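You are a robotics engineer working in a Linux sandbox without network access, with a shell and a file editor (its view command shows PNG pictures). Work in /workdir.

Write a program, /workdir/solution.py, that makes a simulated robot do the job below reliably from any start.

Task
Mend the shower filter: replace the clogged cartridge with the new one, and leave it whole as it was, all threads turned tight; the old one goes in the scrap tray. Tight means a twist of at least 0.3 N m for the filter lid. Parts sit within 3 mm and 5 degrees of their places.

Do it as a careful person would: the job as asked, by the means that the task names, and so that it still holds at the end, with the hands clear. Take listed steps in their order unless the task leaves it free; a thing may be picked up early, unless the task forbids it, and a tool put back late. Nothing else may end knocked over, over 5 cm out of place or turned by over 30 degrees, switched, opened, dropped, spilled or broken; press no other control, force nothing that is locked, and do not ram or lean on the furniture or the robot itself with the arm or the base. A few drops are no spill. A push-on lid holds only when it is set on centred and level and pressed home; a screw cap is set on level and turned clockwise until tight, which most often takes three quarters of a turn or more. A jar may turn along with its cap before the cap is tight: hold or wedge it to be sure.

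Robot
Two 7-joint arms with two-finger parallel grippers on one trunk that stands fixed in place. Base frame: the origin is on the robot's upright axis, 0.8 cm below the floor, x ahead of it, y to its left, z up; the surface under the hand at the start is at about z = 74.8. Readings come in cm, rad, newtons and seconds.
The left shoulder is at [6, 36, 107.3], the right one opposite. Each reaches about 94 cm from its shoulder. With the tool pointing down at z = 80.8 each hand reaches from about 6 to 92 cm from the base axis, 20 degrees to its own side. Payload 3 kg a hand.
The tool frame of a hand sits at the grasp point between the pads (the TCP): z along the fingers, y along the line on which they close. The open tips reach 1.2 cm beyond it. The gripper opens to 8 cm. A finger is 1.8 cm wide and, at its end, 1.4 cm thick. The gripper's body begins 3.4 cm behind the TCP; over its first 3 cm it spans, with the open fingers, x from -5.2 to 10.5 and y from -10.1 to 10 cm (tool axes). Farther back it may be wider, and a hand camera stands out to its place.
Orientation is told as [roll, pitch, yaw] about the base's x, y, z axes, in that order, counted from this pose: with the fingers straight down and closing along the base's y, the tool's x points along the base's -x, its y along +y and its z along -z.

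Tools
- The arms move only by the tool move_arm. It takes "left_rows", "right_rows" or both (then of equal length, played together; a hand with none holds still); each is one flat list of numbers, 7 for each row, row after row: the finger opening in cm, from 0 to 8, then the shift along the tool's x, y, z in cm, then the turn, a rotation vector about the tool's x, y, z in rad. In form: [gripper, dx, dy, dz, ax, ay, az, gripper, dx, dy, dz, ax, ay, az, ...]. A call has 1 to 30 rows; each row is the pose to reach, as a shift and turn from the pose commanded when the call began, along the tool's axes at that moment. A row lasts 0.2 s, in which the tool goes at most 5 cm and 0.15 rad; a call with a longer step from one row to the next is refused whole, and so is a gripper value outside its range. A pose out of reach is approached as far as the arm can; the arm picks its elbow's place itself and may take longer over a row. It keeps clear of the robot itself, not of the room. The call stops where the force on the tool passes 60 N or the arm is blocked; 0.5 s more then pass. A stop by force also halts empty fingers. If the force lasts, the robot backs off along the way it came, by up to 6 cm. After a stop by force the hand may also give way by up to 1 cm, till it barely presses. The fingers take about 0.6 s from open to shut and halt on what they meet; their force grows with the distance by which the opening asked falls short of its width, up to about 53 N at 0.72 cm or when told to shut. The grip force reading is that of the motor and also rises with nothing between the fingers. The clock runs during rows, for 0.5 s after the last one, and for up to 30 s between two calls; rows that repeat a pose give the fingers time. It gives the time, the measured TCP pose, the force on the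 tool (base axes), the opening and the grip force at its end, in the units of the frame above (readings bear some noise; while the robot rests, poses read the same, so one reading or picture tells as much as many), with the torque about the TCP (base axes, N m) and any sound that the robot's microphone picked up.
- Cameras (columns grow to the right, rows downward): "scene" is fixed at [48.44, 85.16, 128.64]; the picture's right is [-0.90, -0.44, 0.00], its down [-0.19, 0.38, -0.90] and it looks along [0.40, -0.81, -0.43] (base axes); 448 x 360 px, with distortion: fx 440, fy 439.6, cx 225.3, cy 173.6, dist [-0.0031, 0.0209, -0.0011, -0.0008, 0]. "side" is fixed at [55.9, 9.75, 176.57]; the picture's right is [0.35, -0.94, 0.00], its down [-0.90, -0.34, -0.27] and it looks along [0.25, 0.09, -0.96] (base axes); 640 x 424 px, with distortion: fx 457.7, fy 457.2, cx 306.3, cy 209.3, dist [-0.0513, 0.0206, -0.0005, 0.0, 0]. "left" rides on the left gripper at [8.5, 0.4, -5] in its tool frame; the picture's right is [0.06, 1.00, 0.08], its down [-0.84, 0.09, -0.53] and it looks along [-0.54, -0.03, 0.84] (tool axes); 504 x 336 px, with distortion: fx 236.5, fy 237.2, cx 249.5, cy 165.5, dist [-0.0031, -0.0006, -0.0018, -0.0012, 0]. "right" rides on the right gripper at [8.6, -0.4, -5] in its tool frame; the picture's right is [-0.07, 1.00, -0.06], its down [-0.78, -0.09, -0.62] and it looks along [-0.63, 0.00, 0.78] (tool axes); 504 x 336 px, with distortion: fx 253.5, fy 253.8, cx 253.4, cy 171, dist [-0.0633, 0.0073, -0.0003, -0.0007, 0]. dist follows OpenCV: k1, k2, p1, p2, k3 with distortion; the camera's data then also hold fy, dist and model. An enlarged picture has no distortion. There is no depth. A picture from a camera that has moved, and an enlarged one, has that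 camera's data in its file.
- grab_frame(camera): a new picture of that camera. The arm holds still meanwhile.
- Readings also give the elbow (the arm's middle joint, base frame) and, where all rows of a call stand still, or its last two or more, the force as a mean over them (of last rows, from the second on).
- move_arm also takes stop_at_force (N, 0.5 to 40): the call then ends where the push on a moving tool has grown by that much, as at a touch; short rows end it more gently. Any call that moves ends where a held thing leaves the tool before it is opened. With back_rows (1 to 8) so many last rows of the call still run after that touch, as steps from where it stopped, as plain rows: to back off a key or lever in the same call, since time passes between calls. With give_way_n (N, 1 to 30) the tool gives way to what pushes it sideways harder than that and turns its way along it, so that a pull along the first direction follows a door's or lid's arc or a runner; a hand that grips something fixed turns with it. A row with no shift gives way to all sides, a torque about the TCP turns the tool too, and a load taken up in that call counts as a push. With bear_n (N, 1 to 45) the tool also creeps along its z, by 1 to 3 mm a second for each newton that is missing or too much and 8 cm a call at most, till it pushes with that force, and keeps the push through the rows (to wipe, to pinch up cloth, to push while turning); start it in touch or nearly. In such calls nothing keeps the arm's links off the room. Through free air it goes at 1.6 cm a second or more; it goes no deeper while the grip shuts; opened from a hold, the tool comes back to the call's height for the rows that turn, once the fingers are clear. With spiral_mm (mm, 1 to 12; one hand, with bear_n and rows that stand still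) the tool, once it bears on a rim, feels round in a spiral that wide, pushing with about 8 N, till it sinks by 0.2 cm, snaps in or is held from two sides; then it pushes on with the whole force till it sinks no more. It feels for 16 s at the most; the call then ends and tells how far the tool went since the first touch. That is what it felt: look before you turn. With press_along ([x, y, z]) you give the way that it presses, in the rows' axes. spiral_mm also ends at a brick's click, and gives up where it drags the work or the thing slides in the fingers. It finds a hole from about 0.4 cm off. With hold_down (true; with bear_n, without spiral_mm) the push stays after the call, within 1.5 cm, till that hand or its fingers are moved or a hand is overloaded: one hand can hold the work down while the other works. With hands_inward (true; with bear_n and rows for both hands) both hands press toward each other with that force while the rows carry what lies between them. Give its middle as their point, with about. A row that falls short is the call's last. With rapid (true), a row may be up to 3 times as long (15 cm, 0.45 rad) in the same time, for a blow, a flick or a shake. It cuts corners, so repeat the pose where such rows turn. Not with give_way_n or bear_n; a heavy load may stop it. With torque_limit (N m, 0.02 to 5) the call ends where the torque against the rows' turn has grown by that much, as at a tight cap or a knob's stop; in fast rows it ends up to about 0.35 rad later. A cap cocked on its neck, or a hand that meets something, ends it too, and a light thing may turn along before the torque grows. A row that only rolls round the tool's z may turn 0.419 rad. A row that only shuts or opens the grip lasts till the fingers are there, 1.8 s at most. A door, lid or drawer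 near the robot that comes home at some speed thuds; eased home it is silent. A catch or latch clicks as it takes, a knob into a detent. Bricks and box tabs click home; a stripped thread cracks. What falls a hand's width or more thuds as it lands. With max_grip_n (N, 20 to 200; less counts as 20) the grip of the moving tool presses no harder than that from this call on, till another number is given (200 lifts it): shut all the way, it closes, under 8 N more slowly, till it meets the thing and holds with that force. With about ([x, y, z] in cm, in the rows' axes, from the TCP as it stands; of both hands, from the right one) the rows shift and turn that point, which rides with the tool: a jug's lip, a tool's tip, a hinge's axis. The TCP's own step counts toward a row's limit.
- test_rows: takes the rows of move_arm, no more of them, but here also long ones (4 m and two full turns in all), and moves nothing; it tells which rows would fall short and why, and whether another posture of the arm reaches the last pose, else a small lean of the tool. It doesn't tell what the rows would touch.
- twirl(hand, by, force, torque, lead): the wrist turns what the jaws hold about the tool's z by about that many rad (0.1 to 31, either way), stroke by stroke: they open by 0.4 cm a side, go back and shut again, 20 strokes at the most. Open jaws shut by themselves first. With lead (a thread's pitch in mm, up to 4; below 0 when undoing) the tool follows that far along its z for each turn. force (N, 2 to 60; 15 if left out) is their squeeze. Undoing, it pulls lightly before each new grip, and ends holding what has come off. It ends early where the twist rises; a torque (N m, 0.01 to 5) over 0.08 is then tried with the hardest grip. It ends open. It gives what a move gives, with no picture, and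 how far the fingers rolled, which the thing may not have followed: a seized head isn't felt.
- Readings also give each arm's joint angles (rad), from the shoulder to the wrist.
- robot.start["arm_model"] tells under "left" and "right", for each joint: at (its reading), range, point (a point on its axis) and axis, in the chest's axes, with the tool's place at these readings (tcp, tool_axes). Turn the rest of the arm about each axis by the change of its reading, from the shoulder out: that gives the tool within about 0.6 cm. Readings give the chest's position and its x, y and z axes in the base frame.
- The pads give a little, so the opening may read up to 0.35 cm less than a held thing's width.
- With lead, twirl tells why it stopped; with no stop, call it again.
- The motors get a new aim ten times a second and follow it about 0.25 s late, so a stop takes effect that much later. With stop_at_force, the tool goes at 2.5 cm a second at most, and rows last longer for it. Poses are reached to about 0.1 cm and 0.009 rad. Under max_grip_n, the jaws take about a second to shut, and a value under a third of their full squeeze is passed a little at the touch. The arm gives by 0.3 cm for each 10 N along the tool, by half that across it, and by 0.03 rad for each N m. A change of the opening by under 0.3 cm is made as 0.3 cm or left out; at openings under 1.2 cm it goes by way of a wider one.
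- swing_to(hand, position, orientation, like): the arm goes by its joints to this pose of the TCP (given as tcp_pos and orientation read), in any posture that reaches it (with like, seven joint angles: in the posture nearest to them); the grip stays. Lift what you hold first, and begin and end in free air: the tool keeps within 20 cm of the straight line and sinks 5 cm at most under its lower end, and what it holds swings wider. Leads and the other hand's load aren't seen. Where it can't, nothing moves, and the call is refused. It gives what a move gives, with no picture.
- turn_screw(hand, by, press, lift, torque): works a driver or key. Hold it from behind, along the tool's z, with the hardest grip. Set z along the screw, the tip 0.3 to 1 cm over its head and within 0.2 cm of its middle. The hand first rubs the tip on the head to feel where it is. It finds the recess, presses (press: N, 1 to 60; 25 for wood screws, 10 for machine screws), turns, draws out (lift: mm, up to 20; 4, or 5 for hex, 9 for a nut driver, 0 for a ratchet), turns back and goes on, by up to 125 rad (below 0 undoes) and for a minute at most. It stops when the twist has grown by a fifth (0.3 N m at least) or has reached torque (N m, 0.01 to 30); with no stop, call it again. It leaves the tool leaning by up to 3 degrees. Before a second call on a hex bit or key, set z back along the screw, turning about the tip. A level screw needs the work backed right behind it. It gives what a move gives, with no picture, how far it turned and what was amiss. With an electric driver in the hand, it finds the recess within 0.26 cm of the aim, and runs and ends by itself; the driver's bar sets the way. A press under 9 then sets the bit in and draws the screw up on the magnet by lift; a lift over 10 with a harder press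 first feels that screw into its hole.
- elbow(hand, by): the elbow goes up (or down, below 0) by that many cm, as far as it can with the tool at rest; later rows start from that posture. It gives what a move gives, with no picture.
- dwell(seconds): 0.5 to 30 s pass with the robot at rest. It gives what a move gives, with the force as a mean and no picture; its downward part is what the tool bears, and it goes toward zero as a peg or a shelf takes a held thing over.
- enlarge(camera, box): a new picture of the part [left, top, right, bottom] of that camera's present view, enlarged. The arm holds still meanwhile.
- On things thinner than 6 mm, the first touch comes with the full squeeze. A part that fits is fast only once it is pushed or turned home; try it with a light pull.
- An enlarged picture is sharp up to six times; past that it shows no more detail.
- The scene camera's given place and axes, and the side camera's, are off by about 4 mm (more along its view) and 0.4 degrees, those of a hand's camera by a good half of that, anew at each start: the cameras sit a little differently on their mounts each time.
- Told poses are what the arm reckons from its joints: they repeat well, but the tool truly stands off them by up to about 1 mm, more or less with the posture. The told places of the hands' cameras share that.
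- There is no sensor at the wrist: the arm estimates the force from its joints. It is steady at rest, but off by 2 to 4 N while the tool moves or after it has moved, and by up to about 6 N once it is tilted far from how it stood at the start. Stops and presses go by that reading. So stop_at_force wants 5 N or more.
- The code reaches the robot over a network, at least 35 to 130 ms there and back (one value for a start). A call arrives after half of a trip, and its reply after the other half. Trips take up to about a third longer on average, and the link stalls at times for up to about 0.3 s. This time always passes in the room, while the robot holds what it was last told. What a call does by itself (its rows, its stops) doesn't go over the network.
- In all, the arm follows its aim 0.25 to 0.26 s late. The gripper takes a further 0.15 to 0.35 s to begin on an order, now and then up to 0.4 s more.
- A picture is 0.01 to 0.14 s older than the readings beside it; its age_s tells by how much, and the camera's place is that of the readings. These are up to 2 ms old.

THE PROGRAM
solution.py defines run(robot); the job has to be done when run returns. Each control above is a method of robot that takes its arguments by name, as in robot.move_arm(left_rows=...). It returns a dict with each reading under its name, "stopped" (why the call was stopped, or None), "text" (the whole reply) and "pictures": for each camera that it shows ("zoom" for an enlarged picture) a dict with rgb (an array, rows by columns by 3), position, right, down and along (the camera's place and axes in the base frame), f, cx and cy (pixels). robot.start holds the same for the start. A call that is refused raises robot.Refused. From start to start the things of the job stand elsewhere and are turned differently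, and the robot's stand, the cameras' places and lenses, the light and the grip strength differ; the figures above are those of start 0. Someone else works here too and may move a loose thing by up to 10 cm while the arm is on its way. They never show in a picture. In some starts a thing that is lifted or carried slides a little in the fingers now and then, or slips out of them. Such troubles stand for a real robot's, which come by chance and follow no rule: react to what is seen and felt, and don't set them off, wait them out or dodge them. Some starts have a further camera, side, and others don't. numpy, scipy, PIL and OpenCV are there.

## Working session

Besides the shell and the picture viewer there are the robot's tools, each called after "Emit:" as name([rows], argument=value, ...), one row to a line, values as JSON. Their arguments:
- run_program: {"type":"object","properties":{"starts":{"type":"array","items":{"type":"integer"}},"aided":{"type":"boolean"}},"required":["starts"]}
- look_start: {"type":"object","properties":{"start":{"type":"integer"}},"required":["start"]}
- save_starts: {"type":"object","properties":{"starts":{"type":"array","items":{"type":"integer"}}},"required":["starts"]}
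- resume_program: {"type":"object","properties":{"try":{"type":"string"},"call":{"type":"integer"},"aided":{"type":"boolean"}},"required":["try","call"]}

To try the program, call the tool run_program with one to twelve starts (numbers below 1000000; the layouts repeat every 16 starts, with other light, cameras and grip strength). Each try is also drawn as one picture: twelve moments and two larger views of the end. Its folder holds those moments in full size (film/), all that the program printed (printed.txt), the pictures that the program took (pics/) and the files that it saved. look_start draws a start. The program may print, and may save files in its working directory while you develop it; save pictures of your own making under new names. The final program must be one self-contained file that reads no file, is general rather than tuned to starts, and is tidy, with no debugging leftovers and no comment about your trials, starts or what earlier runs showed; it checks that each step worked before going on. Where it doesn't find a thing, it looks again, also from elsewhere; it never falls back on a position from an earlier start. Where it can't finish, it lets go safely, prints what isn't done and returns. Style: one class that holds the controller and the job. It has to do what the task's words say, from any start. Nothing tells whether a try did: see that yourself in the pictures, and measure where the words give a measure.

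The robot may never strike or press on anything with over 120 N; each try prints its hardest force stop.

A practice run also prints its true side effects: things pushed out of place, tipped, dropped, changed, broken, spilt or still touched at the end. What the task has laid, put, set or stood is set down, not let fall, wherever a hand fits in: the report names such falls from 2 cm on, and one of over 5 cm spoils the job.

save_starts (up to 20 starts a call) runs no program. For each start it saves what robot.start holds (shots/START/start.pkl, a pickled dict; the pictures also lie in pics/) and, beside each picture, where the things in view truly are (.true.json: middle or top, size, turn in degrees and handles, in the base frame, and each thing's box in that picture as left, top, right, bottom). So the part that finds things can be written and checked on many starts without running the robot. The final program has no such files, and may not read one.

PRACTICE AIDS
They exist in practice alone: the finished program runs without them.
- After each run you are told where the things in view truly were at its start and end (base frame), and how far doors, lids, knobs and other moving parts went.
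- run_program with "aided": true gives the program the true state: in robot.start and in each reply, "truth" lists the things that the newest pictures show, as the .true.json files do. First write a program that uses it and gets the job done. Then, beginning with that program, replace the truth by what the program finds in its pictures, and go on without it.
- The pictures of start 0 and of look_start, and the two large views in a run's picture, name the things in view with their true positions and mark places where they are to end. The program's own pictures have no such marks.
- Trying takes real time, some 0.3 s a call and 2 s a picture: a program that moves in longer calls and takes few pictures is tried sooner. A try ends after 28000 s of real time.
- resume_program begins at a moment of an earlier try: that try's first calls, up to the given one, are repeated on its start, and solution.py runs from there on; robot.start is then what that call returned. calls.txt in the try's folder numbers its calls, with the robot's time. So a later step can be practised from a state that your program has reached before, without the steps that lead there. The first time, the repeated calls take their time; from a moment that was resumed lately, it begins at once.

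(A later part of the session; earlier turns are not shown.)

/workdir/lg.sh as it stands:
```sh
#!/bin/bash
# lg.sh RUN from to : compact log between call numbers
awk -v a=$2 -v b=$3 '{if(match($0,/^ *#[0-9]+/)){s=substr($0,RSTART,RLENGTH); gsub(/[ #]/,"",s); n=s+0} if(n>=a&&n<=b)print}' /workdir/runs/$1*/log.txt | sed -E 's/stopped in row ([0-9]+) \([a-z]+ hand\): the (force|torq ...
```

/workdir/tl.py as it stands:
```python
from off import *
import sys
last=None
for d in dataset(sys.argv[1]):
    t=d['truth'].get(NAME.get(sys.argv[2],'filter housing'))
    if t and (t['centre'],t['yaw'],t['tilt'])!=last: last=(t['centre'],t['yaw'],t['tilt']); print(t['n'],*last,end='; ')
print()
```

```bash
cd /workdir && cat src/e_handling.py
```

```text
    # ---------------------------------------------------------------- taking and setting down

    def lowest(self, tool, outline, floor=0.2, skip=None):
        """The least height of the TCP at which these points of the tool clear the table and all things."""
        discs = [(self.tray, TRAY_RADIUS, self.table + TRAY_RIM)]
        for kind, pose in self.things.items():
            radius = KINDS[kind].radius * self.size
            for height in np.linspace(0, KINDS[kind].height + pose[7], 0 if kind == skip else 5):
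                point = self.along(pose, height)
                discs.append((point[:2], radius, point[2] + radius * np.hypot(*pose[3:5])))
        points = outline @ self.axes(tool).T
        ground = np.full(len(points), self.table + floor)
        for middle, radius, top in discs:
            over = np.linalg.norm(points[:, :2] + tool[:2] - middle, axis=1) < radius + 1
            ground[over] = np.maximum(ground[over], top + 0.3)
        return (ground - points[:, 2]).max()

    def crowding(self, tool, skip=None):
        """How deep the hand would stick in things at that pose."""
        return max(self.lowest(tool, HAND_OUTLINE, skip=skip) - tool[2], 0)

    def load_outline(self):
        """Both ends of the held thing in the tool's axes."""
        shape, pose = KINDS[self.load.kind], self.load.pose
        angles = np.arange(12) * np.pi / 6
        ring = np.c_[np.cos(angles), np.sin(angles)] @ null_space([pose[3:6]]).T * shape.radius * self.size
        return np.vstack([ring + self.along(pose, height) for height in (0, shape.wall)])

    def best_grip(self, kind, goal, wind_up):
        """The handiest hand and pose to take a thing with, and whether that hand gets it to the goal."""
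        pose = self.things[kind]
        place = self.along(pose, KINDS[kind].grip)
        options = []
        for hand in SIDE:
            middle = self.mid_yaw(hand, place)
            if self.upright(pose):
                wish = middle + ROLL if wind_up else self.bearing(hand, place)
                yaws, leans = self.yaws(hand, place, wish), [0, 0.12, 0.24, 0.36, 0.48, 0.6]
            else:  # the camera goes on the side of the thing's head, so that leaning back stands it up
                wish = self.unwrap(hand, place, np.arctan2(-pose[4], -pose[3]))
                yaws, leans = [np.clip(wish, middle - ROLL - 0.3, middle + ROLL + 0.3)], [0.45, 0.2, 0, -0.3, -0.6]
            for yaw, lean in product(yaws, leans):
                tool = np.r_[place, yaw, 0, lean]
                if self.reaches(hand, tool):
                    serves = self.reaches(hand, np.r_[goal, place[2], self.bearing(hand, goal), 0, lean])
                    cost = (5 * self.crowding(tool, kind) + 6 * abs(lean - leans[0]) - 0.02 * SIDE[hand] * place[1]
                            + (abs(yaw - wish) / 4 + 5 * (not serves) if self.upright(pose) else 8 * abs(yaw - wish)))
                    options.append((cost, hand, tool, serves and self.upright(pose)))
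        return min(options, key=lambda option: option[0], default=(np.inf, None, None, False))

    def take(self, kind, goal, wind_up=False):
        """Grips a loose thing and lifts it; gives the hand, and whether it can go on to the goal."""
        choices = [self.things[kind]]
        if kind in ('old', 'new') and choices[0][5] < 0.5:  # a cartridge's two ends are alike
            choices.append(np.r_[self.along(choices[0], KINDS[kind].height), -choices[0][3:6], choices[0][6:]])
        grips = []
        for self.things[kind] in choices:
            grips.append((*self.best_grip(kind, goal, wind_up), self.things[kind]))
        _, hand, tool, serves, self.things[kind] = min(grips, key=lambda grip: grip[0])
        if hand is None:
            raise RuntimeError(f'the {kind} is out of reach')
        self.close_on(hand, kind, tool, KINDS[kind].grip)
        opening = self.grip(hand, 2 * KINDS[kind].radius)
        if self.size_doubt:
            self.size, self.size_doubt = (opening + PAD_GIVE) / (2 * KINDS[kind].radius), 0
        self.bear(hand, kind, self.things.pop(kind))
        self.lift()
        return hand, serves

    def close_on(self, hand, kind, tool, height):
        """Brings the open fingers round a thing at that height, looking at it on the way."""
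        def aim():
            return np.r_[self.along(self.things[kind], height), tool[3:]]

        above = self.raised(aim(), 6)
        self.travel(hand, above)
        self.confirm(hand, kind)
        self.move(hand, self.raised(aim(), 4.5))
        if self.feel(hand, aim(), 0.5) and self.pose(hand)[2] > aim()[2] + 0.8:
            raise RuntimeError(f'the fingers met something over the {kind}')
        self.confirm(hand, kind, 0.25)
        if np.linalg.norm((aim() - self.pose(hand))[:2]) > 0.3:
            self.move(hand, np.r_[aim()[:2], self.pose(hand)[2], tool[3:]])

    def bear(self, hand, kind, pose):
        """Notes that the hand has just shut on a thing that was at that pose."""
        tool = self.pose(hand)
        self.load = SimpleNamespace(hand=hand, kind=kind, width=self.reading[hand + '_opening'], source=tool,
                                    stood=self.upright(pose), pose=None, firm=True)
        self.note_load(pose)
        self.load.pose[[1, 4]] = 0  # the jaws centre it

    def note_load(self, pose):
        tool = self.pose(self.load.hand)
        self.load.pose = np.r_[(pose[:3] - tool[:3]) @ self.axes(tool), pose[3:6] @ self.axes(tool), pose[6:]]

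    def load_pose(self):
        tool, pose = self.pose(self.load.hand), self.load.pose
        return np.r_[tool[:3] + self.axes(tool) @ pose[:3], self.axes(tool) @ pose[3:6], pose[6:]]

    def watch_load(self):
        """Looks whether the load has slid in the fingers, and notes how it sits now."""
        load = self.load
        views, pose = [self.look(load.hand)], self.load_pose()
        ahead, across, down = self.axes(self.pose(load.hand)).T
        steady, steady_score = self.fit(views, load.kind, pose, [0.1 * ahead, 0.05 * across, 0.1 * down], lift=0.1)
        slid, slid_score = self.fit(views, load.kind, pose - 0.6 * np.eye(8)[2],
                                    [0.3 * ahead, 0.05 * across, 0.8 * UP], [0.12 * across], lift=0.1)
        if max(steady_score, slid_score) < LIKELY:
            raise RuntimeError(f'the {load.kind} is not to be seen in the hand')
        self.note_load(slid if slid_score > steady_score + 0.04 else steady)
        if load.firm and -load.pose[:3] @ load.pose[3:6] > KINDS[load.kind].wall * self.size + 0.4:
            raise RuntimeError(f'the {load.kind} has slid to the fingertips')
        return views

    def lift(self):
        self.carry(self.pose(self.load.hand))
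        return self.watch_load()

    def carry(self, goal):
        """Takes the load to just over a tool pose, no higher than the things on the way call for."""
        here = self.pose(self.load.hand)
        count = int(max(np.linalg.norm((goal - here)[:2]), np.abs(goal - here)[3:].sum() / 0.09)) + 2
        path = np.linspace(here, goal, count)
        if abs(goal[5] - here[5]) > 0.3:
            path[1:-1] = [self.within_reach(self.load.hand, tool) for tool in path[1:-1]]
        outline = np.vstack([HAND_OUTLINE, self.load_outline()])
        least = np.pad([self.lowest(tool, outline, BOARD) + 0.7 for tool in path], 2, 'edge')
        least = np.max([least[k:k + count] for k in range(5)], axis=0)
        path[:, 2] = np.minimum(np.maximum.accumulate(least), np.maximum.accumulate(least[::-1])[::-1])
        self.move(self.load.hand, *path, pace=1.5)

    def stance(self, spot, level):
        """The tool pose that stands the load there (or lays it, if one turn of the hand won't do)."""
        load = self.load
        lean = np.arctan2(-load.pose[3], -load.pose[5])
        limit, slack = (-1.0, 0.45) if load.kind == 'lid' else (-QUARTER, 0.15)  # the hand meets the table
        lean = max(lean + QUARTER * (lean < limit - slack), limit)
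        options = []
        for yaw in self.yaws(load.hand, spot, self.pose(load.hand)[3] if load.stood else SIDE[load.hand] * QUARTER):
            tool = np.array([0, 0, 0, yaw, 0, lean])
            outline = self.load_outline() @ self.axes(tool).T
            tool[:3] = np.r_[spot - outline[:, :2].mean(0), level - outline[:, 2].min()]
            if self.reaches(load.hand, tool):
                options.append(tool)
        return min(options, key=self.crowding, default=None)

    def spots(self, near):
        """Places on the bare table before the board, the nearest first."""
        spots = np.array(list(product(self.bench + np.arange(-6, 3, 1.5), np.arange(-30, 31, 2))))
        return spots[np.argsort(np.linalg.norm(spots - near, axis=1))]

    def is_free(self, spot):
        angles = np.arange(12) * np.pi / 6
        ring = np.c_[np.cos(angles), np.sin(angles), 0 * angles]
        return self.lowest(np.r_[spot, 0, 0, 0, 0], np.vstack([2 * ring, 5 * ring])) < self.table + 1

    def set_aside(self, near):
        """Sets the load down on the table, as near to that place as there is room."""
        for spot in filter(self.is_free, self.spots(near)):
            tool = self.stance(spot, self.table)
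            if tool is not None and self.crowding(tool) < 0.3:
                return self.set_down(spot, self.table)
        raise RuntimeError(f'there is no room for the {self.load.kind}')

    def bring_over(self, spot, level):
        """Carries the load to just over that place; gives the tool pose at which it will touch down."""
        tool = self.stance(spot, level)
        if tool is None:
            raise RuntimeError(f'the place for the {self.load.kind} is out of reach')
        self.carry(tool)
        return tool

    def set_down(self, spot, level):
        self.bring_over(spot, level)
        self.watch_load()
        tool, hand = self.bring_over(spot, level), self.load.hand
        self.feel(hand, self.raised(tool, -2))
        if self.pose(hand)[2] > tool[2] + 0.6:
            self.watch_load()
            if self.pose(hand)[2] + (self.load_outline() @ self.axes(self.pose(hand))[2]).min() > level + 0.8:
                raise RuntimeError(f'something is in the way under the {self.load.kind}')
        self.release(self.load.kind, self.load_pose())

    def release(self, kind, pose):
        """Lets go of what now stands at that pose, sees that it clings to no pad, and rises."""
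        hand, width = self.load.hand, self.load.width
        self.load, self.things[kind] = None, pose
        for turn in (0.15, -0.3, 0.15, 0):
            self.set_jaws(hand, OPEN)
            if not self.upright(pose):
                break
            tool = self.pose(hand)
            aside = (self.confirm(hand, kind, 0.4)[:3] - tool[:3]) @ self.axes(tool)[:, 1]
            if abs(aside) < (OPEN - width) / 2 - 0.25 or not turn:
                break
            self.nudge(hand, yaw=turn)
            self.set_jaws(hand, 0)
        self.move(hand, self.raised(self.pose(hand), 6), pace=1.5)

    def fetch(self, kind, goal, wind_up=False):
        """Gets a thing upright into a hand that reaches the goal, by way of the table if need be."""
        for _ in range(4):
            hand, serves = self.take(kind, goal, wind_up)
            if serves:
                return hand
            stood = self.load.stood
            self.set_aside((self.bench - 3, 0 if stood else 14 * SIDE[hand]))
            if not stood:
                self.take_stock()
        raise RuntimeError(f'the {kind} does not stay upright')

    def let_go(self):
        """After a setback: sets down what is still held, opens both hands and takes them clear."""
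        load, self.load = self.load, None
        if load and self.set_jaws(load.hand, 0) > 0.5:
            self.load, load.firm, load.width = load, False, self.reading[load.hand + '_opening']
            try:
                if np.linalg.norm((self.pose(load.hand) - load.source)[:2]) > 1:
                    self.watch_load()
                    self.set_aside(self.pose(load.hand)[:2])
            except RuntimeError as setback:
                print(f'While setting down: {setback}.')
            self.load, tool = None, self.pose(load.hand)
            if self.jaws[load.hand] == 0 and self.set_jaws(load.hand, 0) > 0.5:
                self.feel(load.hand, self.raised(tool, self.table + TIP + 1 - tool[2]), 0.5)
        for hand in SIDE:
            if self.jaws[hand] != OPEN:
                self.set_jaws(hand, OPEN)
            self.rest(hand)
```

```bash
cd /workdir && cat src/f_twohands.py src/g_job.py; cat devtail.py; cat ed.py lf.sh sm.sh
```

```text
    # ---------------------------------------------------------------- work on the housing

    def holding_pose(self, spot, back=0.5):
        """The left hand lies flat: under the lid if there is one, else clear of a rising cartridge."""
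        height, lean = (4.95, -1.43) if self.body == 'filter' else (5.55, -1.55)
        return np.array([spot[0], spot[1] + back, self.table + height, QUARTER, 0, lean])

    def twisting_pose(self, pose, swing, back=0.25):
        """The right hand leans away from the left one's camera."""
        tool = np.r_[self.along(pose, 9.7 + pose[7]), QUARTER + swing, 0, 0.92]
        tool[:3] -= back * self.axes(tool)[:, 2]
        return tool

    def is_workable(self, spot, for_holding):
        """Whether both hands get at the housing when it stands there."""
        if not all(self.reaches(hand, np.r_[spot, self.table + TRAVEL_HEIGHT, 0, 0, 0]) for hand in SIDE):
            return False
        pose = np.r_[spot, self.table, UP, self.size, 0]
        tools = [self.holding_pose(spot, back) for back in (0.5, 4, 8)]
        tools += [self.twisting_pose(pose, swing) for swing in (-SWING, 0, SWING)]
        return not for_holding or spot[0] < self.bench + 3 and max(self.crowding(t, self.body) for t in tools) < 0.2

    def settle(self, for_holding):
        """Sees that the housing stands where it can be worked on."""
        pose = self.things[self.body]
        if not (self.upright(pose) and pose[2] < self.table + 0.8 and self.is_workable(pose[:2], for_holding)):
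            spot = self.work_spot()
            self.fetch(self.body, spot)
            self.set_down(spot, self.table)

    def work_spot(self):
        for spot in self.spots((self.bench, 0)):
            if self.is_free(spot) and self.is_workable(spot, True):
                return spot
        raise RuntimeError('there is no room to work on the housing')

    def hold_housing(self):
        self.settle(True)
        self.travel('left', self.holding_pose(self.things[self.body], 8))
        pose = self.confirm('left', self.body)
        self.move('left', self.holding_pose(pose, 5.5))
        if self.feel('left', self.holding_pose(pose), 0.5):
            raise RuntimeError('the left hand met something before the housing')
        self.grip('left', BODY_WIDTH)
        pose[0] = self.pose('left')[0]

    def leave_housing(self):
        self.set_jaws('left', OPEN)
        self.move('left', self.raised(self.holding_pose(self.things[self.body], 8), 1), pace=1.5)
        self.confirm('left', self.body, 0.8)
        self.rest('left')

    def held_twisting(self, way, strokes):
        """Holds the housing and grips the lid anew for each stroke; way 1 undoes it, -1 does it up.

        Gives the pose at which each stroke is to end, and the twist that is read before it.
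        """
        self.hold_housing()
        pose = self.things['filter']
        self.travel('right', self.twisting_pose(pose, -way * SWING, 7))
        if self.feel('right', self.twisting_pose(pose, -way * SWING), 0.5):
            raise RuntimeError('the right hand met something before the lid')
        for _ in range(strokes):
            bias = self.twist()
            self.grip('right', 2 * KINDS['lid'].radius)
            yield self.twisting_pose(pose, way * SWING), bias
            pose[7] = np.clip(pose[7] + way * 2 * SWING * LEAD, 0, 0.8)
            self.set_jaws('right', OPEN)
            self.move('right', self.twisting_pose(pose, -way * SWING))

    def end_twisting(self):
        self.set_jaws('right', OPEN)
        self.move('right', self.twisting_pose(self.things['filter'], self.pose('right')[3] - QUARTER, 8), pace=1.5)
        self.leave_housing()

    def twist(self):
        """The twist between the two hands; above zero it tightens the lid."""
        return (self.reading['right_moment'][2] - self.reading['left_moment'][2]) / 2

    def loosen_lid(self):
        for stroke, (end, bias) in enumerate(self.held_twisting(1, self.held_strokes + 6), 1):
            self.follow('right', [end], turn=0.06)
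            if stroke >= self.held_strokes and bias - self.twist() < LOOSE:
                return self.end_twisting()
        raise RuntimeError('the lid does not come loose')

    def tighten_lid(self):
        """Turns till the twist is well over what is asked, or the pads slip under a good one."""
        snug = 0
        for end, bias in self.held_twisting(-1, 25):
            self.follow('right', [end], turn=0.05, torque_limit=SNUG)
            twists = [self.twist() - bias]
            while min(twists[-2:]) < TIGHT and self.pose('right')[3] > end[3] + 0.03 and len(twists) < 40:
                self.nudge('right', yaw=-0.03)
                twists.append(self.twist() - bias)
            snug = snug + 1 if twists[-1] > SNUG else 0
            if min(twists[-2:]) >= TIGHT or snug == 2:
                return self.end_twisting()
        raise RuntimeError('the lid does not get tight')

    def spin_lid(self, hand, way, enough):
        """Spins the gripped lid from above, pressing the housing to the table so that it stays.

        Goes on till the lid has gone far enough along the thread or goes no further; gives how far.
        """
        spot = self.pose(hand)[:2]
        middle, gone = self.mid_yaw(hand, spot), 0.0
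        for stroke in range(8):
            if stroke:
                self.set_jaws(hand, OPEN)
                self.roll(hand, middle - way * ROLL)
                self.move(hand, np.r_[spot, self.pose(hand)[2], middle - way * ROLL, 0, 0])
                self.grip(hand, 2 * KINDS['lid'].radius)
            self.nudge(hand, rise=-0.6)
            height = self.pose(hand)[2]
            self.roll(hand, middle + way * ROLL, LEAD * self.size, 0.25)
            went = way * (self.pose(hand)[2] - height)
            self.nudge(hand, rise=0.6 - way * (2 * ROLL * LEAD * self.size - went))
            gone += went
            if gone > enough or (stroke and went < 0.08):
                break
        return gone

    def grip_lid_from_above(self, hand, way):
        yaw = self.mid_yaw(hand, self.things['filter']) - way * ROLL
        self.close_on(hand, 'filter', np.r_[0, 0, 0, yaw, 0, 0], KINDS['filter'].grip + self.things['filter'][7])
        self.grip(hand, 2 * KINDS['lid'].radius)

    def take_off(self, hand):
        """Notes that the gripped lid or cartridge now goes with the hand, not with the housing."""
        part, pose = CARRIES[self.body], self.things.pop(self.body)
        self.bear(hand, part, np.r_[self.along(pose, SEAT[part] + pose[7]), pose[3:7], 0])
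        self.body = STATES[self.stage + 1]
        self.things[self.body] = np.r_[pose[:7], 0]

    def put_on(self, part):
        """Fetches the cartridge or the lid and lowers it home; gives the hand and the joint pose."""
        hand = self.fetch(part, self.things[self.body][:2], wind_up=part == 'lid')
        housing = self.things[self.body]
        self.bring_over(housing[:2], self.along(housing, KINDS[self.body].height)[2])
        housing, score = self.fit_resting(self.watch_load(), 'flank', housing, 0.4)
        if score < LIKELY or not self.upright(housing):
            raise RuntimeError('the housing is not where it was')
        self.things[self.body] = housing
        seat = self.along(housing, SEAT[part])[2]
        entered = (KINDS[self.body].height - SEAT[part] - 1) * self.size
        home = self.stance(housing[:2], seat + 6)
        for tried in range(9):
            aside = 0.2 * np.sqrt(tried) * np.array([np.cos(2.4 * tried), np.sin(2.4 * tried)])
            tool = home + [*aside, -6, 0, 0, 0]
            self.move(hand, np.r_[tool[:2], self.pose(hand)[2], tool[3:]])
            self.feel(hand, self.raised(tool, -0.5), 0.4)
            if part == 'new':
                self.feel(hand, self.raised(tool, -1), 0.3, PUSH)
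            proud = self.pose(hand)[2] - tool[2]
            if proud < entered:
                del self.things[self.body]
                self.body = STATES[self.stage + 1]
                self.things[self.body] = np.r_[self.load_pose()[:2], housing[2:7], max(proud, 0) / self.size]
                return hand
            self.nudge(hand, rise=0.9)
        raise RuntimeError(f'the {part} does not go on the housing')

    def press_home(self):
        """Presses the new cartridge into its seat with the shut fingertips."""
        self.settle(False)
        pose = self.things['loaded']
        yaw = self.bearing('left', pose)
        self.travel('left', np.r_[self.along(pose, 15 + pose[7]), yaw, 0, 0])
        seated = np.r_[self.along(self.confirm('left', 'loaded'), KINDS['loaded'].height) + TIP * UP, yaw, 0, 0]
        above = self.raised(seated, self.pose('left')[2] - seated[2])
        self.set_jaws('left', 0)
        self.move('left', above)
        self.feel('left', self.raised(seated, -1))
        self.feel('left', self.raised(seated, -2.5), 0.2, PRESS)
        proud = self.pose('left')[2] - seated[2]
        self.move('left', above, pace=1.5)
        self.set_jaws('left', OPEN)
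        if abs(proud) > 0.35:
            raise RuntimeError('the new cartridge is not in its seat')

    # ---------------------------------------------------------------- the job

    def get_ready(self):
        """Feels the table's height, stands the filter before the robot and checks the cameras on it."""
        if self.bench is None:
            self.bench = self.things['filter'][0] - 14.5
            spot = self.work_spot()
            self.travel('left', np.r_[spot, TABLE + TIP + 4, 0, 0, 0])
            if not self.feel('left', np.r_[spot, TABLE + TIP - 4, 0, 0, 0]):
                self.bench = None
                raise RuntimeError('the table is not to be felt')
            self.table = self.pose('left')[2] - TIP
            for pose in filter(self.upright, self.things.values()):
                pose[2:6] = self.table + BOARD, *UP
        if self.size_doubt:
            self.home = self.things['filter'][:2]
        self.settle(True)
        self.calibrate()

    def open_filter(self):
        if self.body == 'filter':
            if self.held_strokes:
                self.loosen_lid()
                self.held_strokes = 0
            self.settle(False)
            self.grip_lid_from_above('right', 1)
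            self.things['filter'][7] += self.spin_lid('right', 1, np.inf)
            self.confirm('right', 'filter', 0.3)
            self.take_off('right')
            views, housing = self.lift(), self.things['clogged']
            hanging = housing + np.eye(8)[2] * (self.pose('right') - self.load.source)[2]
            stays, hangs = (self.fit(views, 'flank', pose, 0.2 * np.eye(3))[1] for pose in (housing, hanging))
            if hangs > stays:
                self.held_strokes = 8
                raise RuntimeError('the lid is still on its thread')
            self.set_aside(self.lid_place())
        elif not self.upright(self.things['lid']) or np.linalg.norm(self.things['lid'][:2] - self.lid_place()) > 5:
            self.fetch('lid', self.lid_place())
            self.set_aside(self.lid_place())

    def lid_place(self):
        return np.array([self.bench - 1.5, -20])

    def pull_old(self):
        """Holds the housing and draws the old cartridge out of it."""
        self.hold_housing()
        lift = self.things['clogged'][7]
        tool = np.r_[self.along(self.things['clogged'], RIM + lift) + 1.7 * UP, QUARTER, 0, 0.6]
        self.travel('right', tool - np.r_[5 * self.axes(tool)[:, 2], 0, 0, 0])
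        self.feel('right', tool, 0.5)
        self.grip('right', 2 * KINDS['old'].radius)
        self.take_off('right')
        self.nudge('right', rise=(RIM - SEAT['old'] - lift) * self.size + 2)
        self.watch_load()
        self.carry(tool + [3, -7, 0, 0, 0, 0])
        self.leave_housing()

    def discard_old(self):
        if self.body == 'clogged':
            self.pull_old()
        elif not self.old_is_in_tray():
            self.fetch('old', self.tray)
        if self.load:
            self.set_down(self.tray, self.table + TRAY_FLOOR)
            view = self.overlook(self.tray)
            tray = self.red_box(view)
            self.things['old'], score = self.fit_resting([view], 'old', self.things['old'], 0.4)
            if tray is None or np.linalg.norm(tray - self.tray) > 2 or score < LIKELY or not self.old_is_in_tray():
                raise RuntimeError('the old cartridge is not to be seen in the tray')

    def old_is_in_tray(self):
        pose = self.things['old']
        middle = self.along(pose, KINDS['old'].height / 2)
        low = pose[2] < self.table + TRAY_RIM - 1.5 if self.upright(pose) else middle[2] < self.table + TRAY_RIM + 0.3
        return low and np.linalg.norm(middle[:2] - self.tray) < 2.5

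    def insert_new(self):
        if self.body == 'housing':
            self.settle(False)
            self.nudge(self.put_on('new'), rise=0.2)
            self.release('loaded', self.things['loaded'])
        self.press_home()

    def close_filter(self):
        self.settle(False)
        hand = 'right'
        if self.body == 'loaded':
            hand = self.put_on('lid')
            if abs(self.pose(hand)[5]) > 0.04:
                self.release('filter', self.things['filter'])
            self.load = None
        if self.things['filter'][7] > 0.3:
            if self.jaws[hand] == OPEN:
                self.grip_lid_from_above(hand, -1)
            gone = self.spin_lid(hand, -1, 0.35 * self.size)
            self.set_jaws(hand, OPEN)
            if gone < 0.1:
                raise RuntimeError('the thread has not caught')
            self.things['filter'][7] -= gone
        self.tighten_lid()
        if self.things['filter'][7] > 0.25:
            raise RuntimeError('the lid is not down on its seat')

    def put_back(self):
        if not self.upright(self.things['filter']) or np.linalg.norm(self.things['filter'][:2] - self.home) > 1:
            self.fetch('filter', self.home)
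            self.set_down(self.home, self.table + BOARD)

    def attempt(self, step):
        """Does a step; after a setback it lets go, sees how things stand and goes on from there."""
        for tried in range(ATTEMPTS):
            try:
                if tried or not self.things:
                    self.let_go()
                    self.take_stock()
                step()
                return True
            except (RuntimeError, self.robot.Refused) as setback:
                print(f'Setback: {setback}.')
        return False

    def mend(self):
        steps = [(0, self.get_ready, 'getting the filter'), (0, self.open_filter, 'taking the lid off'),
                 (1, self.discard_old, 'putting the old cartridge in the tray'),
                 (2, self.insert_new, 'seating the new cartridge'),
                 (3, self.close_filter, 'screwing the lid tight'), (4, self.put_back, 'putting the filter back')]
        undone = []
        for self.stage, step, words in steps:
            if undone or not self.attempt(step):
                undone.append(words)
        try:
            self.let_go()
        except (RuntimeError, self.robot.Refused):
            undone.append('taking the hands clear')
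        print(f'Not done: {", ".join(undone)}.' if undone else 'The filter is mended.')


def run(robot):
    FilterMender(robot).mend()


# ======== development wrapper
import time as _time, traceback as _tb, builtins as _b, pickle as _pk, sys as _sys
_log=open('log.txt','w'); _depth=[0]; _truth={}; _n=[0]; _M=[0]; _data=[]
def L(*a): _log.write(' '*_depth[0]+' '.join(map(str,a))+'\n'); _log.flush()
def print(*a): L('PRINT',*a); _b.print(f'[{_n[0]}]',*a)
def F(x):
    if isinstance(x,np.ndarray): return '['+' '.join('%.2f'%v for v in x.ravel()[:9])+']'
    if isinstance(x,(float,np.floating)): return '%.2f'%x
    if isinstance(x,(tuple,list)): return '('+','.join(F(v) for v in x[:4])+')'
    if isinstance(x,SimpleNamespace): return '<>'
    return str(x)[:60] if not callable(x) else x.__name__
_NAME={'lid':'filter lid','new':'new cartridge','old':'clogged cartridge'}
def TR(kind):
    t=_truth.get(_NAME.get(kind,'filter housing'))
    s='' if not t else f"truth@{t['n']} {t['centre'][:2]} foot {t['foot_top_z'][0]} tilt {t['tilt']} yaw {t['yaw']}"
    if kind in CARRIES:
        t=_truth.get(_NAME[CARRIES[kind]])
        if t: s+=f" | part@{t['n']} foot {t['foot_top_z'][0]} yaw {t['yaw']}"
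    return s
class _Spy:
    def __init__(s,r): s.r=r; s.start=r.start; s.Refused=r.Refused; s.note(r.start)
    def note(s,r):
        for t in r.get('truth') or []:
            if 'centre' in t: _truth[t['name']]=dict(t,n=_n[0])
    def grab_frame(s,camera):
        r=s.r.grab_frame(camera=camera); _n[0]+=1; s.note(r); L(f'#{_n[0]} pic',camera)
        p=dict(r['pictures'][camera]); p['rgb']=cv2.imencode('.png',np.asarray(p['rgb']))[1]; m=_M[0]
        _data.append(dict(n=_n[0],hand=camera,pic=p,truth=dict(_truth),tool=m.pose(camera),jaws=m.reading[camera+'_opening'],table=m.table,size=m.size,mount=m.mounts.get(camera),fits=[])); return r
    def move_arm(s,**k):
        r=s.r.move_arm(**k); _n[0]+=1; s.note(r); h='left' if 'left_rows' in k else 'right'
        extra=[l for l in r['text'].split('\n') if not l.startswith(('left_','right_','chest','t:')) and 'joints allow' not in l and 'stopped in' not in l]
        L(f"#{_n[0]} t{r['t']} {h[0]} n{len(k[h+'_rows'])//7}",r[h+'_tcp_pos'],r[h+'_orientation'],'F',r[h+'_force'],'tw %.2f'%((r['right_moment'][2]-r['left_moment'][2])/2),'o',r[h+'_opening'],(r['stopped'] or '')[:90],*[e[:120] for e in extra])
        return r
def _wrap(name,kindarg=None):
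    f=getattr(FilterMender,name)
    def g(self,*a,**k):
        quiet=_sys._getframe(1).f_code.co_name=='candidates' or (name=='fit' and _sys._getframe(1).f_code.co_name=='fit_resting')
        if quiet: return f(self,*a,**k)
        if kindarg is None: L('>',name,*map(F,a))
        _depth[0]+=1
        try: r=f(self,*a,**k)
        finally: _depth[0]-=1
        if kindarg is not None: L('=',name,a[kindarg],F(r),TR(a[kindarg])); _data[-1]['fits'].append((a[1],np.array(a[2]),r[0].copy(),_sys._getframe(1).f_code.co_name))
        elif name in('calibrate','get_ready'): L('=',name,{h:F(m*[[1],[100]]) for h,m in self.mounts.items()},'table',F(self.table),'size %.3f'%self.size,F(self.things.get('filter')),TR('filter'),_truth['new cartridge']['size'] if _truth else '')
        elif name=='take_stock': L('= stock',self.body,{k:F(p) for k,p in self.things.items()},F(self.tray),{k:(t['centre'],t['tilt']) for k,t in _truth.items()})
        elif r is not None and name in('spin_lid','red_box','find'): L('=',name,F(r))
        return r
    g.__name__=name; setattr(FilterMender,name,g)
for _m in 'get_ready open_filter discard_old insert_new close_filter put_back take_stock calibrate find red_box take set_down release let_go hold_housing leave_housing loosen_lid tighten_lid spin_lid put_on press_home pull_old lift'.split(): _wrap(_m)
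_wrap('fit_resting',1); _wrap('fit',1)
_cand=FilterMender.candidates
def _c(self,views,kind,spots):
    r=sorted(_cand(self,views,kind,spots),key=lambda c:-c[0]); L('cand',len(views),kind,*['%.2f %s %d|'%(s,self.along(p,KINDS[k].height/2).round(1),np.degrees(np.arccos(p[5]))) for s,k,p in r[:3]]); return r
FilterMender.candidates=_c
def _hook(m): pass
def run(robot):
    t=_time.time(); m=FilterMender(_Spy(robot)); _M[0]=m; _hook(m)
    try: m.mend()
    except Exception: L(_tb.format_exc()); raise
    finally: _pk.dump(_data[:200],open('data.pkl','wb')); L('real',round(_time.time()-t),'cpu',round(_time.process_time()))
def sub(f,a,b):
    import glob; f=glob.glob('/workdir/src/'+f+'*')[0] if len(f)==1 else f
    s=open(f).read(); assert s.count(a)==1,(f,a,s.count(a)); open(f,'w').write(s.replace(a,b))
def method(f,name,text):
    import glob,re; f=glob.glob('/workdir/src/'+f+'*')[0]; s=open(f).read()
    m=re.search(r'(    @staticmethod\n)?    def '+name+r'\(.*?(?=^    (def |@|# -)|^def |\Z)',s,re.S|re.M); assert m,name
    open(f,'w').write(s[:m.start()]+(text.strip('\n')+'\n\n' if text else '')+s[m.end():])
#!/bin/bash
/workdir/lg.sh $1 $2 $3 400 | grep -v "^#.* pic\|^cand 1\|red_box\|^> find\|^= find\|^= stock\|^> take_stock\|^> let_go" | grep -v "^#.* \(9[0-9]\|10[0-9]\)\.[0-9]*\] \[" | sed -E 's/ -?0.0[01] -?0.0[01] 1.00 / UP /; s/ t[0-9.]+ / /; s/truth@[0-9]+/T/; s/part@[0-9]+//; s/fit_resting/rest/' | cut -c1-${4:-150}
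#!/bin/bash
# sm.sh RUN : steps, setbacks and stock only
for d in /workdir/runs/$1*; do echo "== $d"; awk '{if(match($0,/^ *#[0-9]+/)){s=substr($0,RSTART,RLENGTH); gsub(/[ #]/,"",s); n=s} else if($0~/PRINT|^> [^l]|Error|real|spin_lid 0|spin_lid -/){sub(/^ +/,""); printf "%s %s; ", n, substr($0,1,130)}}' $d/log.txt; echo; done
```

```bash
cd /workdir && ls runs | tail -12; ./lf.sh 023_start13 20 60 170
```

```text
022_start3
022_start4
022_start5
022_start8
023_start10
023_start12
023_start13
023_start4
023_start5
023_start6
023_start7
023_start9
#20 l n16 [64.84 0.11 79.92] [0.003 -0.002 0.002] F [-0.9 1.3 0.3] tw -0.01 o 8.0 
#21 l n24 [64.77 0.08 75.75] [0.002 -0.002 0.002] F [0.7 0.7 1.0] tw -0.07 o 8.0 STOP17 force
#22 l n19 [64.76 0.03 75.74] [0.0 -0.002 0.0] F [0.7 0.6 -0.5] tw -0.08 o 8.0 STOP3 force
> take filter [64.69 0.00] False
= rest filter ([79.18 7.37 75.74 UP 1.02 0.11],0.53) T [79.2 7.5] foot 75.7 tilt 0 yaw -95.0 |  foot 82.8 yaw -95.0
#25 l n1 [79.1 7.39 89.97] [0.007 -0.124 -0.373] F [0.2 2.3 1.7] tw 0.07 o 8.0 
#26 l n10 [79.22 7.42 85.49] [0.0 -0.117 -0.373] F [-0.3 1.4 2.9] tw 0.03 o 8.0 
= rest filter ([79.17 7.42 75.74 UP 1.02 0.00],0.56) T [79.2 7.5] foot 75.7 tilt 0 yaw -95.0 |  foot 82.8 yaw -95.0
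#28 l n3 [79.21 7.38 85.49] [0.002 -0.119 -0.373] F [0.1 1.3 2.9] tw 0.03 o 6.27 
> lift
#29 l n2 [79.16 7.38 85.94] [0.0 -0.117 -0.373] F [-0.3 -0.4 -2.3] tw 0.07 o 6.27 
= fit filter ([79.28 7.33 76.07 UP 1.04 0.00],0.51) T [79.2 7.5] foot 76.1 tilt 0 yaw -95.0 |  foot 83.3 yaw -95.0
= fit filter ([79.25 7.34 76.06 UP 1.04 0.00],0.52) T [79.2 7.5] foot 76.1 tilt 0 yaw -95.0 |  foot 83.3 yaw -95.0
> set_down [64.69 0.00] 74.54
#31 l n18 [64.62 0.05 86.49] [-0.002 -0.117 -0.372] F [-0.1 0.9 -0.3] tw -0.03 o 6.27 
= fit filter ([64.76 0.07 76.47 UP 1.04 0.00],0.11) T [65.3 0.4] foot 75.2 tilt 9 yaw -94.0 |  foot 82.2 yaw -94.0
= fit filter ([67.09 -0.96 75.56 -0.25 0.10 0.96 1.04 0.04],0.24) T [65.3 0.4] foot 75.2 tilt 9 yaw -94.0 |  foot 82.2 yaw -94.0
#33 l n5 [64.96 -0.07 88.08] [-0.002 0.145 -0.371] F [0.5 1.1 -2.4] tw -0.03 o 6.27 
#34 l n15 [65.03 -0.13 85.54] [0.004 0.15 -0.372] F [0.3 1.4 -2.1] tw -0.08 o 6.27 STOP11 force
#35 l n9 [65.05 -0.13 85.54] [0.003 0.151 -0.37] F [0.5 1.4 -1.8] tw -0.09 o 6.27 STOP3 force
> release filter [64.75 0.00 74.29 UP 1.04 0.04]
#36 l n3 [65.05 -0.13 85.55] [0.003 0.15 -0.372] F [0.3 1.2 0.8] tw -0.06 o 7.97 
= rest filter ([63.56 0.24 74.54 UP 1.04 0.00],0.16) T [63.4 0.3] foot 74.5 tilt 0 yaw -85.0 |  foot 81.6 yaw -85.0
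PRINT Setback: the filter is not where it was.
cand 2 filter 0.47 [63.4  0.2 81.2] 0| 0.08 [65.7  1.8 77.9] 92| 0.07 [68.3 -3.1 77.8] 92|
cand 2 new 0.43 [80.1 28.  80.7] 0| 0.11 [83.  28.  77.7] 100| 0.11 [79.7 23.1 77.4] 88|
> get_ready
> calibrate
```

```bash
cd /workdir && ./lf.sh 023_start13 130 230 170; python3 tl.py 023_start13 lid | head -40
```

```text
#130 r n2 [63.46 0.48 86.13] [-0.002 -0.002 -1.03] F [-2.5 -3.8 11.9] tw 0.04 o 6.21 
#131 r n20 [63.53 0.52 86.27] [0.002 0.003 -2.519] F [0.2 -0.5 9.5] tw -0.01 o 6.21 
#132 r n2 [63.44 0.44 86.3] [0.002 -0.002 -2.518] F [0.8 -0.5 3.2] tw 0.12 o 6.21 
#133 r n3 [63.42 0.43 86.27] [0.002 -0.002 -2.518] F [-0.6 -0.6 0.7] tw 0.10 o 8.0 
#134 r n12 [63.43 0.45 86.32] [0.0 0.0 -1.037] F [-1.2 -1.1 0.7] tw -0.02 o 8.0 
#135 r n1 [63.42 0.46 86.25] [0.0 0.0 -1.028] F [-1.4 -1.3 1.3] tw 0.04 o 8.0 
#136 r n3 [63.41 0.46 86.26] [-0.002 0.0 -1.028] F [-1.4 -1.3 1.1] tw 0.02 o 6.24 
#137 r n2 [63.44 0.47 86.26] [-0.005 0.0 -1.028] F [-4.6 -3.0 12.6] tw 0.03 o 6.24 
#138 r n20 [63.5 0.53 86.26] [0.0 0.002 -2.518] F [0.2 -1.7 8.2] tw 0.09 o 6.24 
#139 r n1 [63.42 0.47 86.26] [0.0 0.002 -2.517] F [1.8 -0.8 1.5] tw 0.12 o 6.24 
= spin_lid 1.11
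= rest filter ([63.53 0.52 74.54 UP 1.04 1.14],0.52) T [63.5 0.5] foot 74.5 tilt 0 yaw 2.0 |  foot 82.7 yaw -134.0
> lift
#141 r n4 [63.39 0.4 89.77] [0.0 0.001 -2.518] F [-0.6 -0.8 2.1] tw 0.06 o 5.25 stopped in row 4 (right hand): the held thing left the tool; the commanded pose is now the
PRINT Setback: the right hand fell short: stopped in row 4 (right hand): the held thing left the tool; the commanded pose is now the measured one.
#142 r n3 [63.41 0.39 89.77] [-0.002 -0.001 -2.518] F [-0.1 -1.2 2.0] tw 0.04 o 1.12 
#143 r n3 [63.41 0.4 89.77] [-0.002 0.001 -2.518] F [-0.3 -1.3 1.9] tw 0.05 o 1.12 
#144 r n24 [63.47 0.4 89.76] [0.0 -0.001 -2.518] F [-0.5 -1.4 1.9] tw 0.11 o 1.12 STOP3 force
#145 r n24 [63.45 0.36 89.75] [0.0 -0.001 -2.518] F [-0.3 -1.4 1.6] tw 0.06 o 1.12 STOP4 force
#146 r n3 [63.44 0.42 89.75] [0.002 -0.001 -2.518] F [-0.4 -0.3 0.7] tw 0.03 o 8.0 
cand 2 filter 0.44 [63.6  0.5 82.4] 0| 0.16 [63.5 -0.2 81.2] 0| 0.08 [67.1  0.6 78. ] 83|
cand 2 clogged 0.15 [63.6  0.4 80. ] 0| 0.05 [62.3  1.2 78. ] 96| 0.05 [63.7 -1.9 77.6] 88|
cand 2 new 0.48 [80.1 28.  80.7] 0| 0.12 [79.9 24.  77.4] 93| 0.11 [82.6 28.3 78.4] 100|
> open_filter
> take filter [60.19 -8.00] False
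= rest filter ([63.48 0.37 75.74 UP 1.04 0.00],0.42) T [63.6 0.5] foot 74.5 tilt 0 yaw 3.0 |  foot 82.7 yaw -131.0
#169 l n9 [63.44 0.37 86.28] [0.002 -0.002 -0.553] F [-0.7 0.2 1.7] tw -0.04 o 8.0 
= rest filter ([63.49 0.45 75.74 UP 1.04 0.00],0.37) T [63.6 0.5] foot 74.5 tilt 0 yaw 3.0 |  foot 82.7 yaw -131.0
#171 l n3 [63.42 0.37 86.24] [-0.003 0.004 -0.553] F [-0.3 0.1 0.7] tw 0.02 o 6.24 
> lift
#172 l n2 [63.39 0.38 87.03] [-0.002 0.004 -0.553] F [-1.1 0.1 -3.4] tw 0.07 o 6.24 
= fit filter ([63.45 0.38 76.49 UP 1.04 0.00],0.36) T [63.5 0.5] foot 75.2 tilt 0 yaw 3.0 |  foot 83.5 yaw -131.0
= fit filter ([63.43 0.40 76.51 UP 1.04 0.00],0.37) T [63.5 0.5] foot 75.2 tilt 0 yaw 3.0 |  foot 83.5 yaw -131.0
> set_down [60.19 -8.00] 74.54
#174 l n11 [60.13 -8.07 86.87] [-0.002 0.003 -0.555] F [0.5 0.7 -0.6] tw 0.02 o 6.24 
= fit filter ([60.15 -8.04 76.27 UP 1.04 0.04],0.27) T [60.5 -7.6] foot 74.5 tilt 0 yaw 5.0 |  foot 83.3 yaw -131.0
= fit filter ([60.06 -7.98 76.23 UP 1.04 0.06],0.29) T [60.5 -7.6] foot 74.5 tilt 0 yaw 5.0 |  foot 83.3 yaw -131.0
#176 l n2 [60.25 -7.96 87.13] [-0.002 0.003 -0.553] F [0.6 0.9 -0.6] tw 0.08 o 6.24 
#177 l n14 [60.17 -8.0 86.34] [-0.002 0.003 -0.553] F [-1.3 1.5 0.1] tw 0.07 o 6.24 STOP5 force
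#178 l n17 [60.19 -8.0 86.34] [-0.002 0.003 -0.553] F [-1.0 0.8 0.8] tw 0.02 o 6.24 STOP4 force
= fit filter ([60.24 -8.00 75.78 UP 1.04 0.04],0.31) T [60.5 -7.6] foot 74.5 tilt 0 yaw 5.0 |  foot 82.8 yaw -131.0
= fit filter ([60.22 -7.98 75.77 UP 1.04 0.02],0.31) T [60.5 -7.6] foot 74.5 tilt 0 yaw 5.0 |  foot 82.8 yaw -131.0
PRINT Setback: something is in the way under the filter.
#180 l n3 [60.14 -7.95 86.35] [-0.002 0.003 -0.553] F [-0.6 -0.2 1.4] tw 0.04 o 6.24 
= fit filter ([60.15 -7.94 75.69 UP 1.04 0.13],0.31) T [60.5 -7.6] foot 74.5 tilt 0 yaw 5.0 |  foot 82.8 yaw -131.0
= fit filter ([60.10 -7.90 75.67 UP 1.04 0.13],0.32) T [60.5 -7.6] foot 74.5 tilt 0 yaw 5.0 |  foot 82.8 yaw -131.0
> set_down [60.19 -8.00] 74.54
#182 l n2 [60.1 -8.08 87.08] [0.01 0.007 -0.553] F [0.6 0.3 -1.8] tw 0.02 o 6.24 
= fit filter ([60.16 -7.97 76.42 UP 1.04 0.13],0.29) T [60.5 -7.6] foot 74.5 tilt 0 yaw 5.0 |  foot 83.5 yaw -131.0
= fit filter ([60.10 -7.92 76.38 UP 1.04 0.13],0.30) T [60.5 -7.6] foot 74.5 tilt 0 yaw 5.0 |  foot 83.5 yaw -131.0
#184 l n2 [60.19 -8.02 87.13] [-0.002 0.003 -0.553] F [-0.3 1.0 -0.5] tw -0.01 o 6.24 
#185 l n14 [60.2 -8.0 86.35] [-0.002 0.003 -0.553] F [1.0 0.0 -1.0] tw -0.01 o 6.24 STOP6 force
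#186 l n16 [60.21 -8.02 86.35] [-0.002 0.003 -0.553] F [1.1 0.2 -0.9] tw 0.03 o 6.24 STOP4 force
= fit filter ([60.22 -8.02 75.68 UP 1.04 0.14],0.31) T [60.5 -7.6] foot 74.5 tilt 0 yaw 5.0 |  foot 82.8 yaw -131.0
= fit filter ([60.19 -8.00 75.68 UP 1.04 0.12],0.31) T [60.5 -7.6] foot 74.5 tilt 0 yaw 5.0 |  foot 82.8 yaw -131.0
PRINT While setting down: something is in the way under the filter.
#188 l n3 [60.22 -8.02 86.35] [-0.002 0.003 -0.553] F [0.6 0.4 -0.9] tw 0.03 o 6.24 
#189 l n20 [60.22 -8.01 86.35] [-0.002 0.003 -0.553] F [1.4 0.9 -0.6] tw 0.03 o 6.24 STOP2 force
#190 l n24 [60.24 -8.02 86.35] [-0.002 0.003 -0.553] F [1.0 1.2 0.1] tw 0.04 o 6.24 STOP4 force
#191 l n3 [60.24 -8.02 86.35] [-0.002 0.003 -0.553] F [0.8 1.3 0.0] tw 0.06 o 8.0 
cand 2 filter 0.48 [60.5 -7.7 82.4] 0| 0.46 [60.5 -7.7 81.2] 0| 0.13 [64.4 -7.4 77.8] 89|
cand 2 clogged 0.11 [60.5 -7.7 80. ] 0| 0.04 [63.2 -7.7 80. ] 0| 0.04 [57.4 -6.2 80. ] 0|
cand 2 new 0.47 [80.1 28.  80.7] 0| 0.11 [82.6 28.3 78.5] 101| 0.11 [79.6 23.5 77.7] 89|
> open_filter
> take filter [66.19 0.00] False
= rest filter ([60.40 -7.69 75.74 UP 1.04 0.00],0.52) T [60.5 -7.6] foot 74.5 tilt 0 yaw 5.0 |  foot 82.7 yaw -131.0
#213 r n10 [60.38 -7.72 86.24] [-0.002 -0.003 0.48] F [0.6 -0.7 0.5] tw 0.08 o 8.0 
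= rest filter ([60.43 -7.66 75.74 UP 1.04 0.00],0.40) T [60.5 -7.6] foot 74.5 tilt 0 yaw 5.0 |  foot 82.7 yaw -131.0
#215 r n3 [60.36 -7.7 86.26] [-0.003 -0.003 0.48] F [0.2 -0.5 0.7] tw 0.07 o 6.21 
> lift
#216 r n2 [60.37 -7.74 86.79] [-0.002 -0.003 0.48] F [0.5 -0.3 -2.9] tw -0.02 o 6.21 
= fit filter ([60.40 -7.71 76.20 UP 1.04 0.06],0.40) T [60.5 -7.7] foot 75.0 tilt 0 yaw 5.0 |  foot 83.3 yaw -131.0
= fit filter ([60.29 -7.77 76.04 UP 1.04 0.18],0.43) T [60.5 -7.7] foot 75.0 tilt 0 yaw 5.0 |  foot 83.3 yaw -131.0
> set_down [66.19 0.00] 74.54
#218 r n11 [66.22 0.03 87.2] [0.003 -0.003 0.48] F [-0.7 -1.5 -2.8] tw 0.11 o 6.21 
= fit filter ([66.24 0.05 76.49 UP 1.04 0.20],0.42) T [66.3 0.1] foot 75.4 tilt 1 yaw 5.0 |  foot 83.6 yaw -131.0
= fit filter ([66.18 0.03 76.37 UP 1.04 0.27],0.45) T [66.3 0.1] foot 75.4 tilt 1 yaw 5.0 |  foot 83.6 yaw -131.0
#220 r n2 [66.2 -0.01 87.3] [0.005 -0.003 0.48] F [-0.3 -1.6 -0.2] tw 0.07 o 6.21 
#221 r n14 [66.13 -0.08 86.35] [-0.002 -0.004 0.478] F [0.1 -0.7 2.3] tw 0.08 o 6.21 STOP5 force
#222 r n16 [66.15 -0.05 86.35] [-0.002 -0.004 0.48] F [0.9 -0.1 2.3] tw 0.04 o 6.21 STOP4 force
= fit filter ([66.16 -0.06 75.65 UP 1.04 0.19],0.30) T [66.0 0.3] foot 74.5 tilt 0 yaw 5.0 |  foot 82.8 yaw -131.0
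= fit filter ([66.08 -0.10 75.68 UP 1.04 0.13],0.32) T [66.0 0.3] foot 74.5 tilt 0 yaw 5.0 |  foot 82.8 yaw -131.0
PRINT Setback: something is in the way under the filter.
#224 r n3 [66.15 -0.05 86.35] [-0.002 -0.004 0.48] F [0.8 -0.1 2.3] tw 0.04 o 6.21 
= fit filter ([66.16 -0.06 75.66 UP 1.04 0.20],0.30) T [66.0 0.3] foot 74.5 tilt 0 yaw 5.0 |  foot 82.8 yaw -131.0
= fit filter ([66.06 -0.11 75.69 UP 1.04 0.13],0.33) T [66.0 0.3] foot 74.5 tilt 0 yaw 5.0 |  foot 82.8 yaw -131.0
> set_down [66.19 0.00] 74.54
#226 r n2 [66.25 0.02 87.06] [-0.003 -0.002 0.478] F [-0.1 0.2 -0.1] tw 0.02 o 6.21 
= fit filter ([66.24 -0.02 76.40 UP 1.04 0.15],0.28) T [66.0 0.3] foot 74.5 tilt 0 yaw 5.0 |  foot 83.5 yaw -131.0
= fit filter ([66.12 -0.07 76.15 UP 1.04 0.34],0.31) T [66.0 0.3] foot 74.5 tilt 0 yaw 5.0 |  foot 83.5 yaw -131.0
#228 r n2 [66.24 -0.05 87.18] [0.005 -0.002 0.478] F [-0.1 1.4 0.0] tw 0.02 o 6.21 
#229 r n14 [66.17 -0.04 86.33] [0.005 -0.003 0.478] F [-0.9 -0.4 -0.3] tw 0.08 o 6.21 STOP6 force
#230 r n16 [66.18 -0.04 86.33] [0.007 -0.003 0.48] F [-0.9 -0.7 0.3] tw 0.11 o 6.21 STOP4 force
5 [79.2, 7.5, 85.8] -95.0 0; 30 [79.2, 7.5, 86.3] -95.0 0; 32 [64.4, 0.2, 85.8] -94.0 9; 37 [63.4, 0.3, 84.6] -85.0 0; 92 [63.5, 0.3, 84.7] 18.0 0; 140 [63.4, 0.5, 85.8] -134.0 0; 151 [63.6, 0.5, 85.8] -131.0 0; 173 [63.5, 0.4, 86.5] -131.0 0; 175 [60.2, -8.0, 86.4] -131.0 0; 179 [60.3, -8.0, 85.8] -131.0 0; 181 [60.3, -7.9, 85.8] -131.0 0; 183 [60.2, -8.0, 86.6] -131.0 1; 187 [60.3, -8.0, 85.8] -131.0 0; 195 [60.5, -7.6, 85.8] -131.0 0; 217 [60.5, -7.7, 86.3] -131.0 0; 219 [66.3, 0.1, 86.7] -131.0 1; 223 [66.2, 0.0, 85.8] -131.0 0; 225 [66.3, 0.0, 85.8] -131.0 0; 227 [66.3, 0.1, 86.6] -131.0 0; 231 [66.3, 0.0, 85.8] -131.0 1; 239 [66.0, 0.4, 84.6] -131.0 0; 269 [65.9, 0.5, 84.6] 59.0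 0; 271 [65.9, 0.6, 89.3] 59.0 0; 281 [59.8, -3.4, 77.3] 176.0 147; 309 [59.8, -3.5, 77.3] 177.0 146; 337 [59.9, -3.5, 77.3] 177.0 146; 421 [59.9, -3.5, 77.3] 176.0 146; 
```

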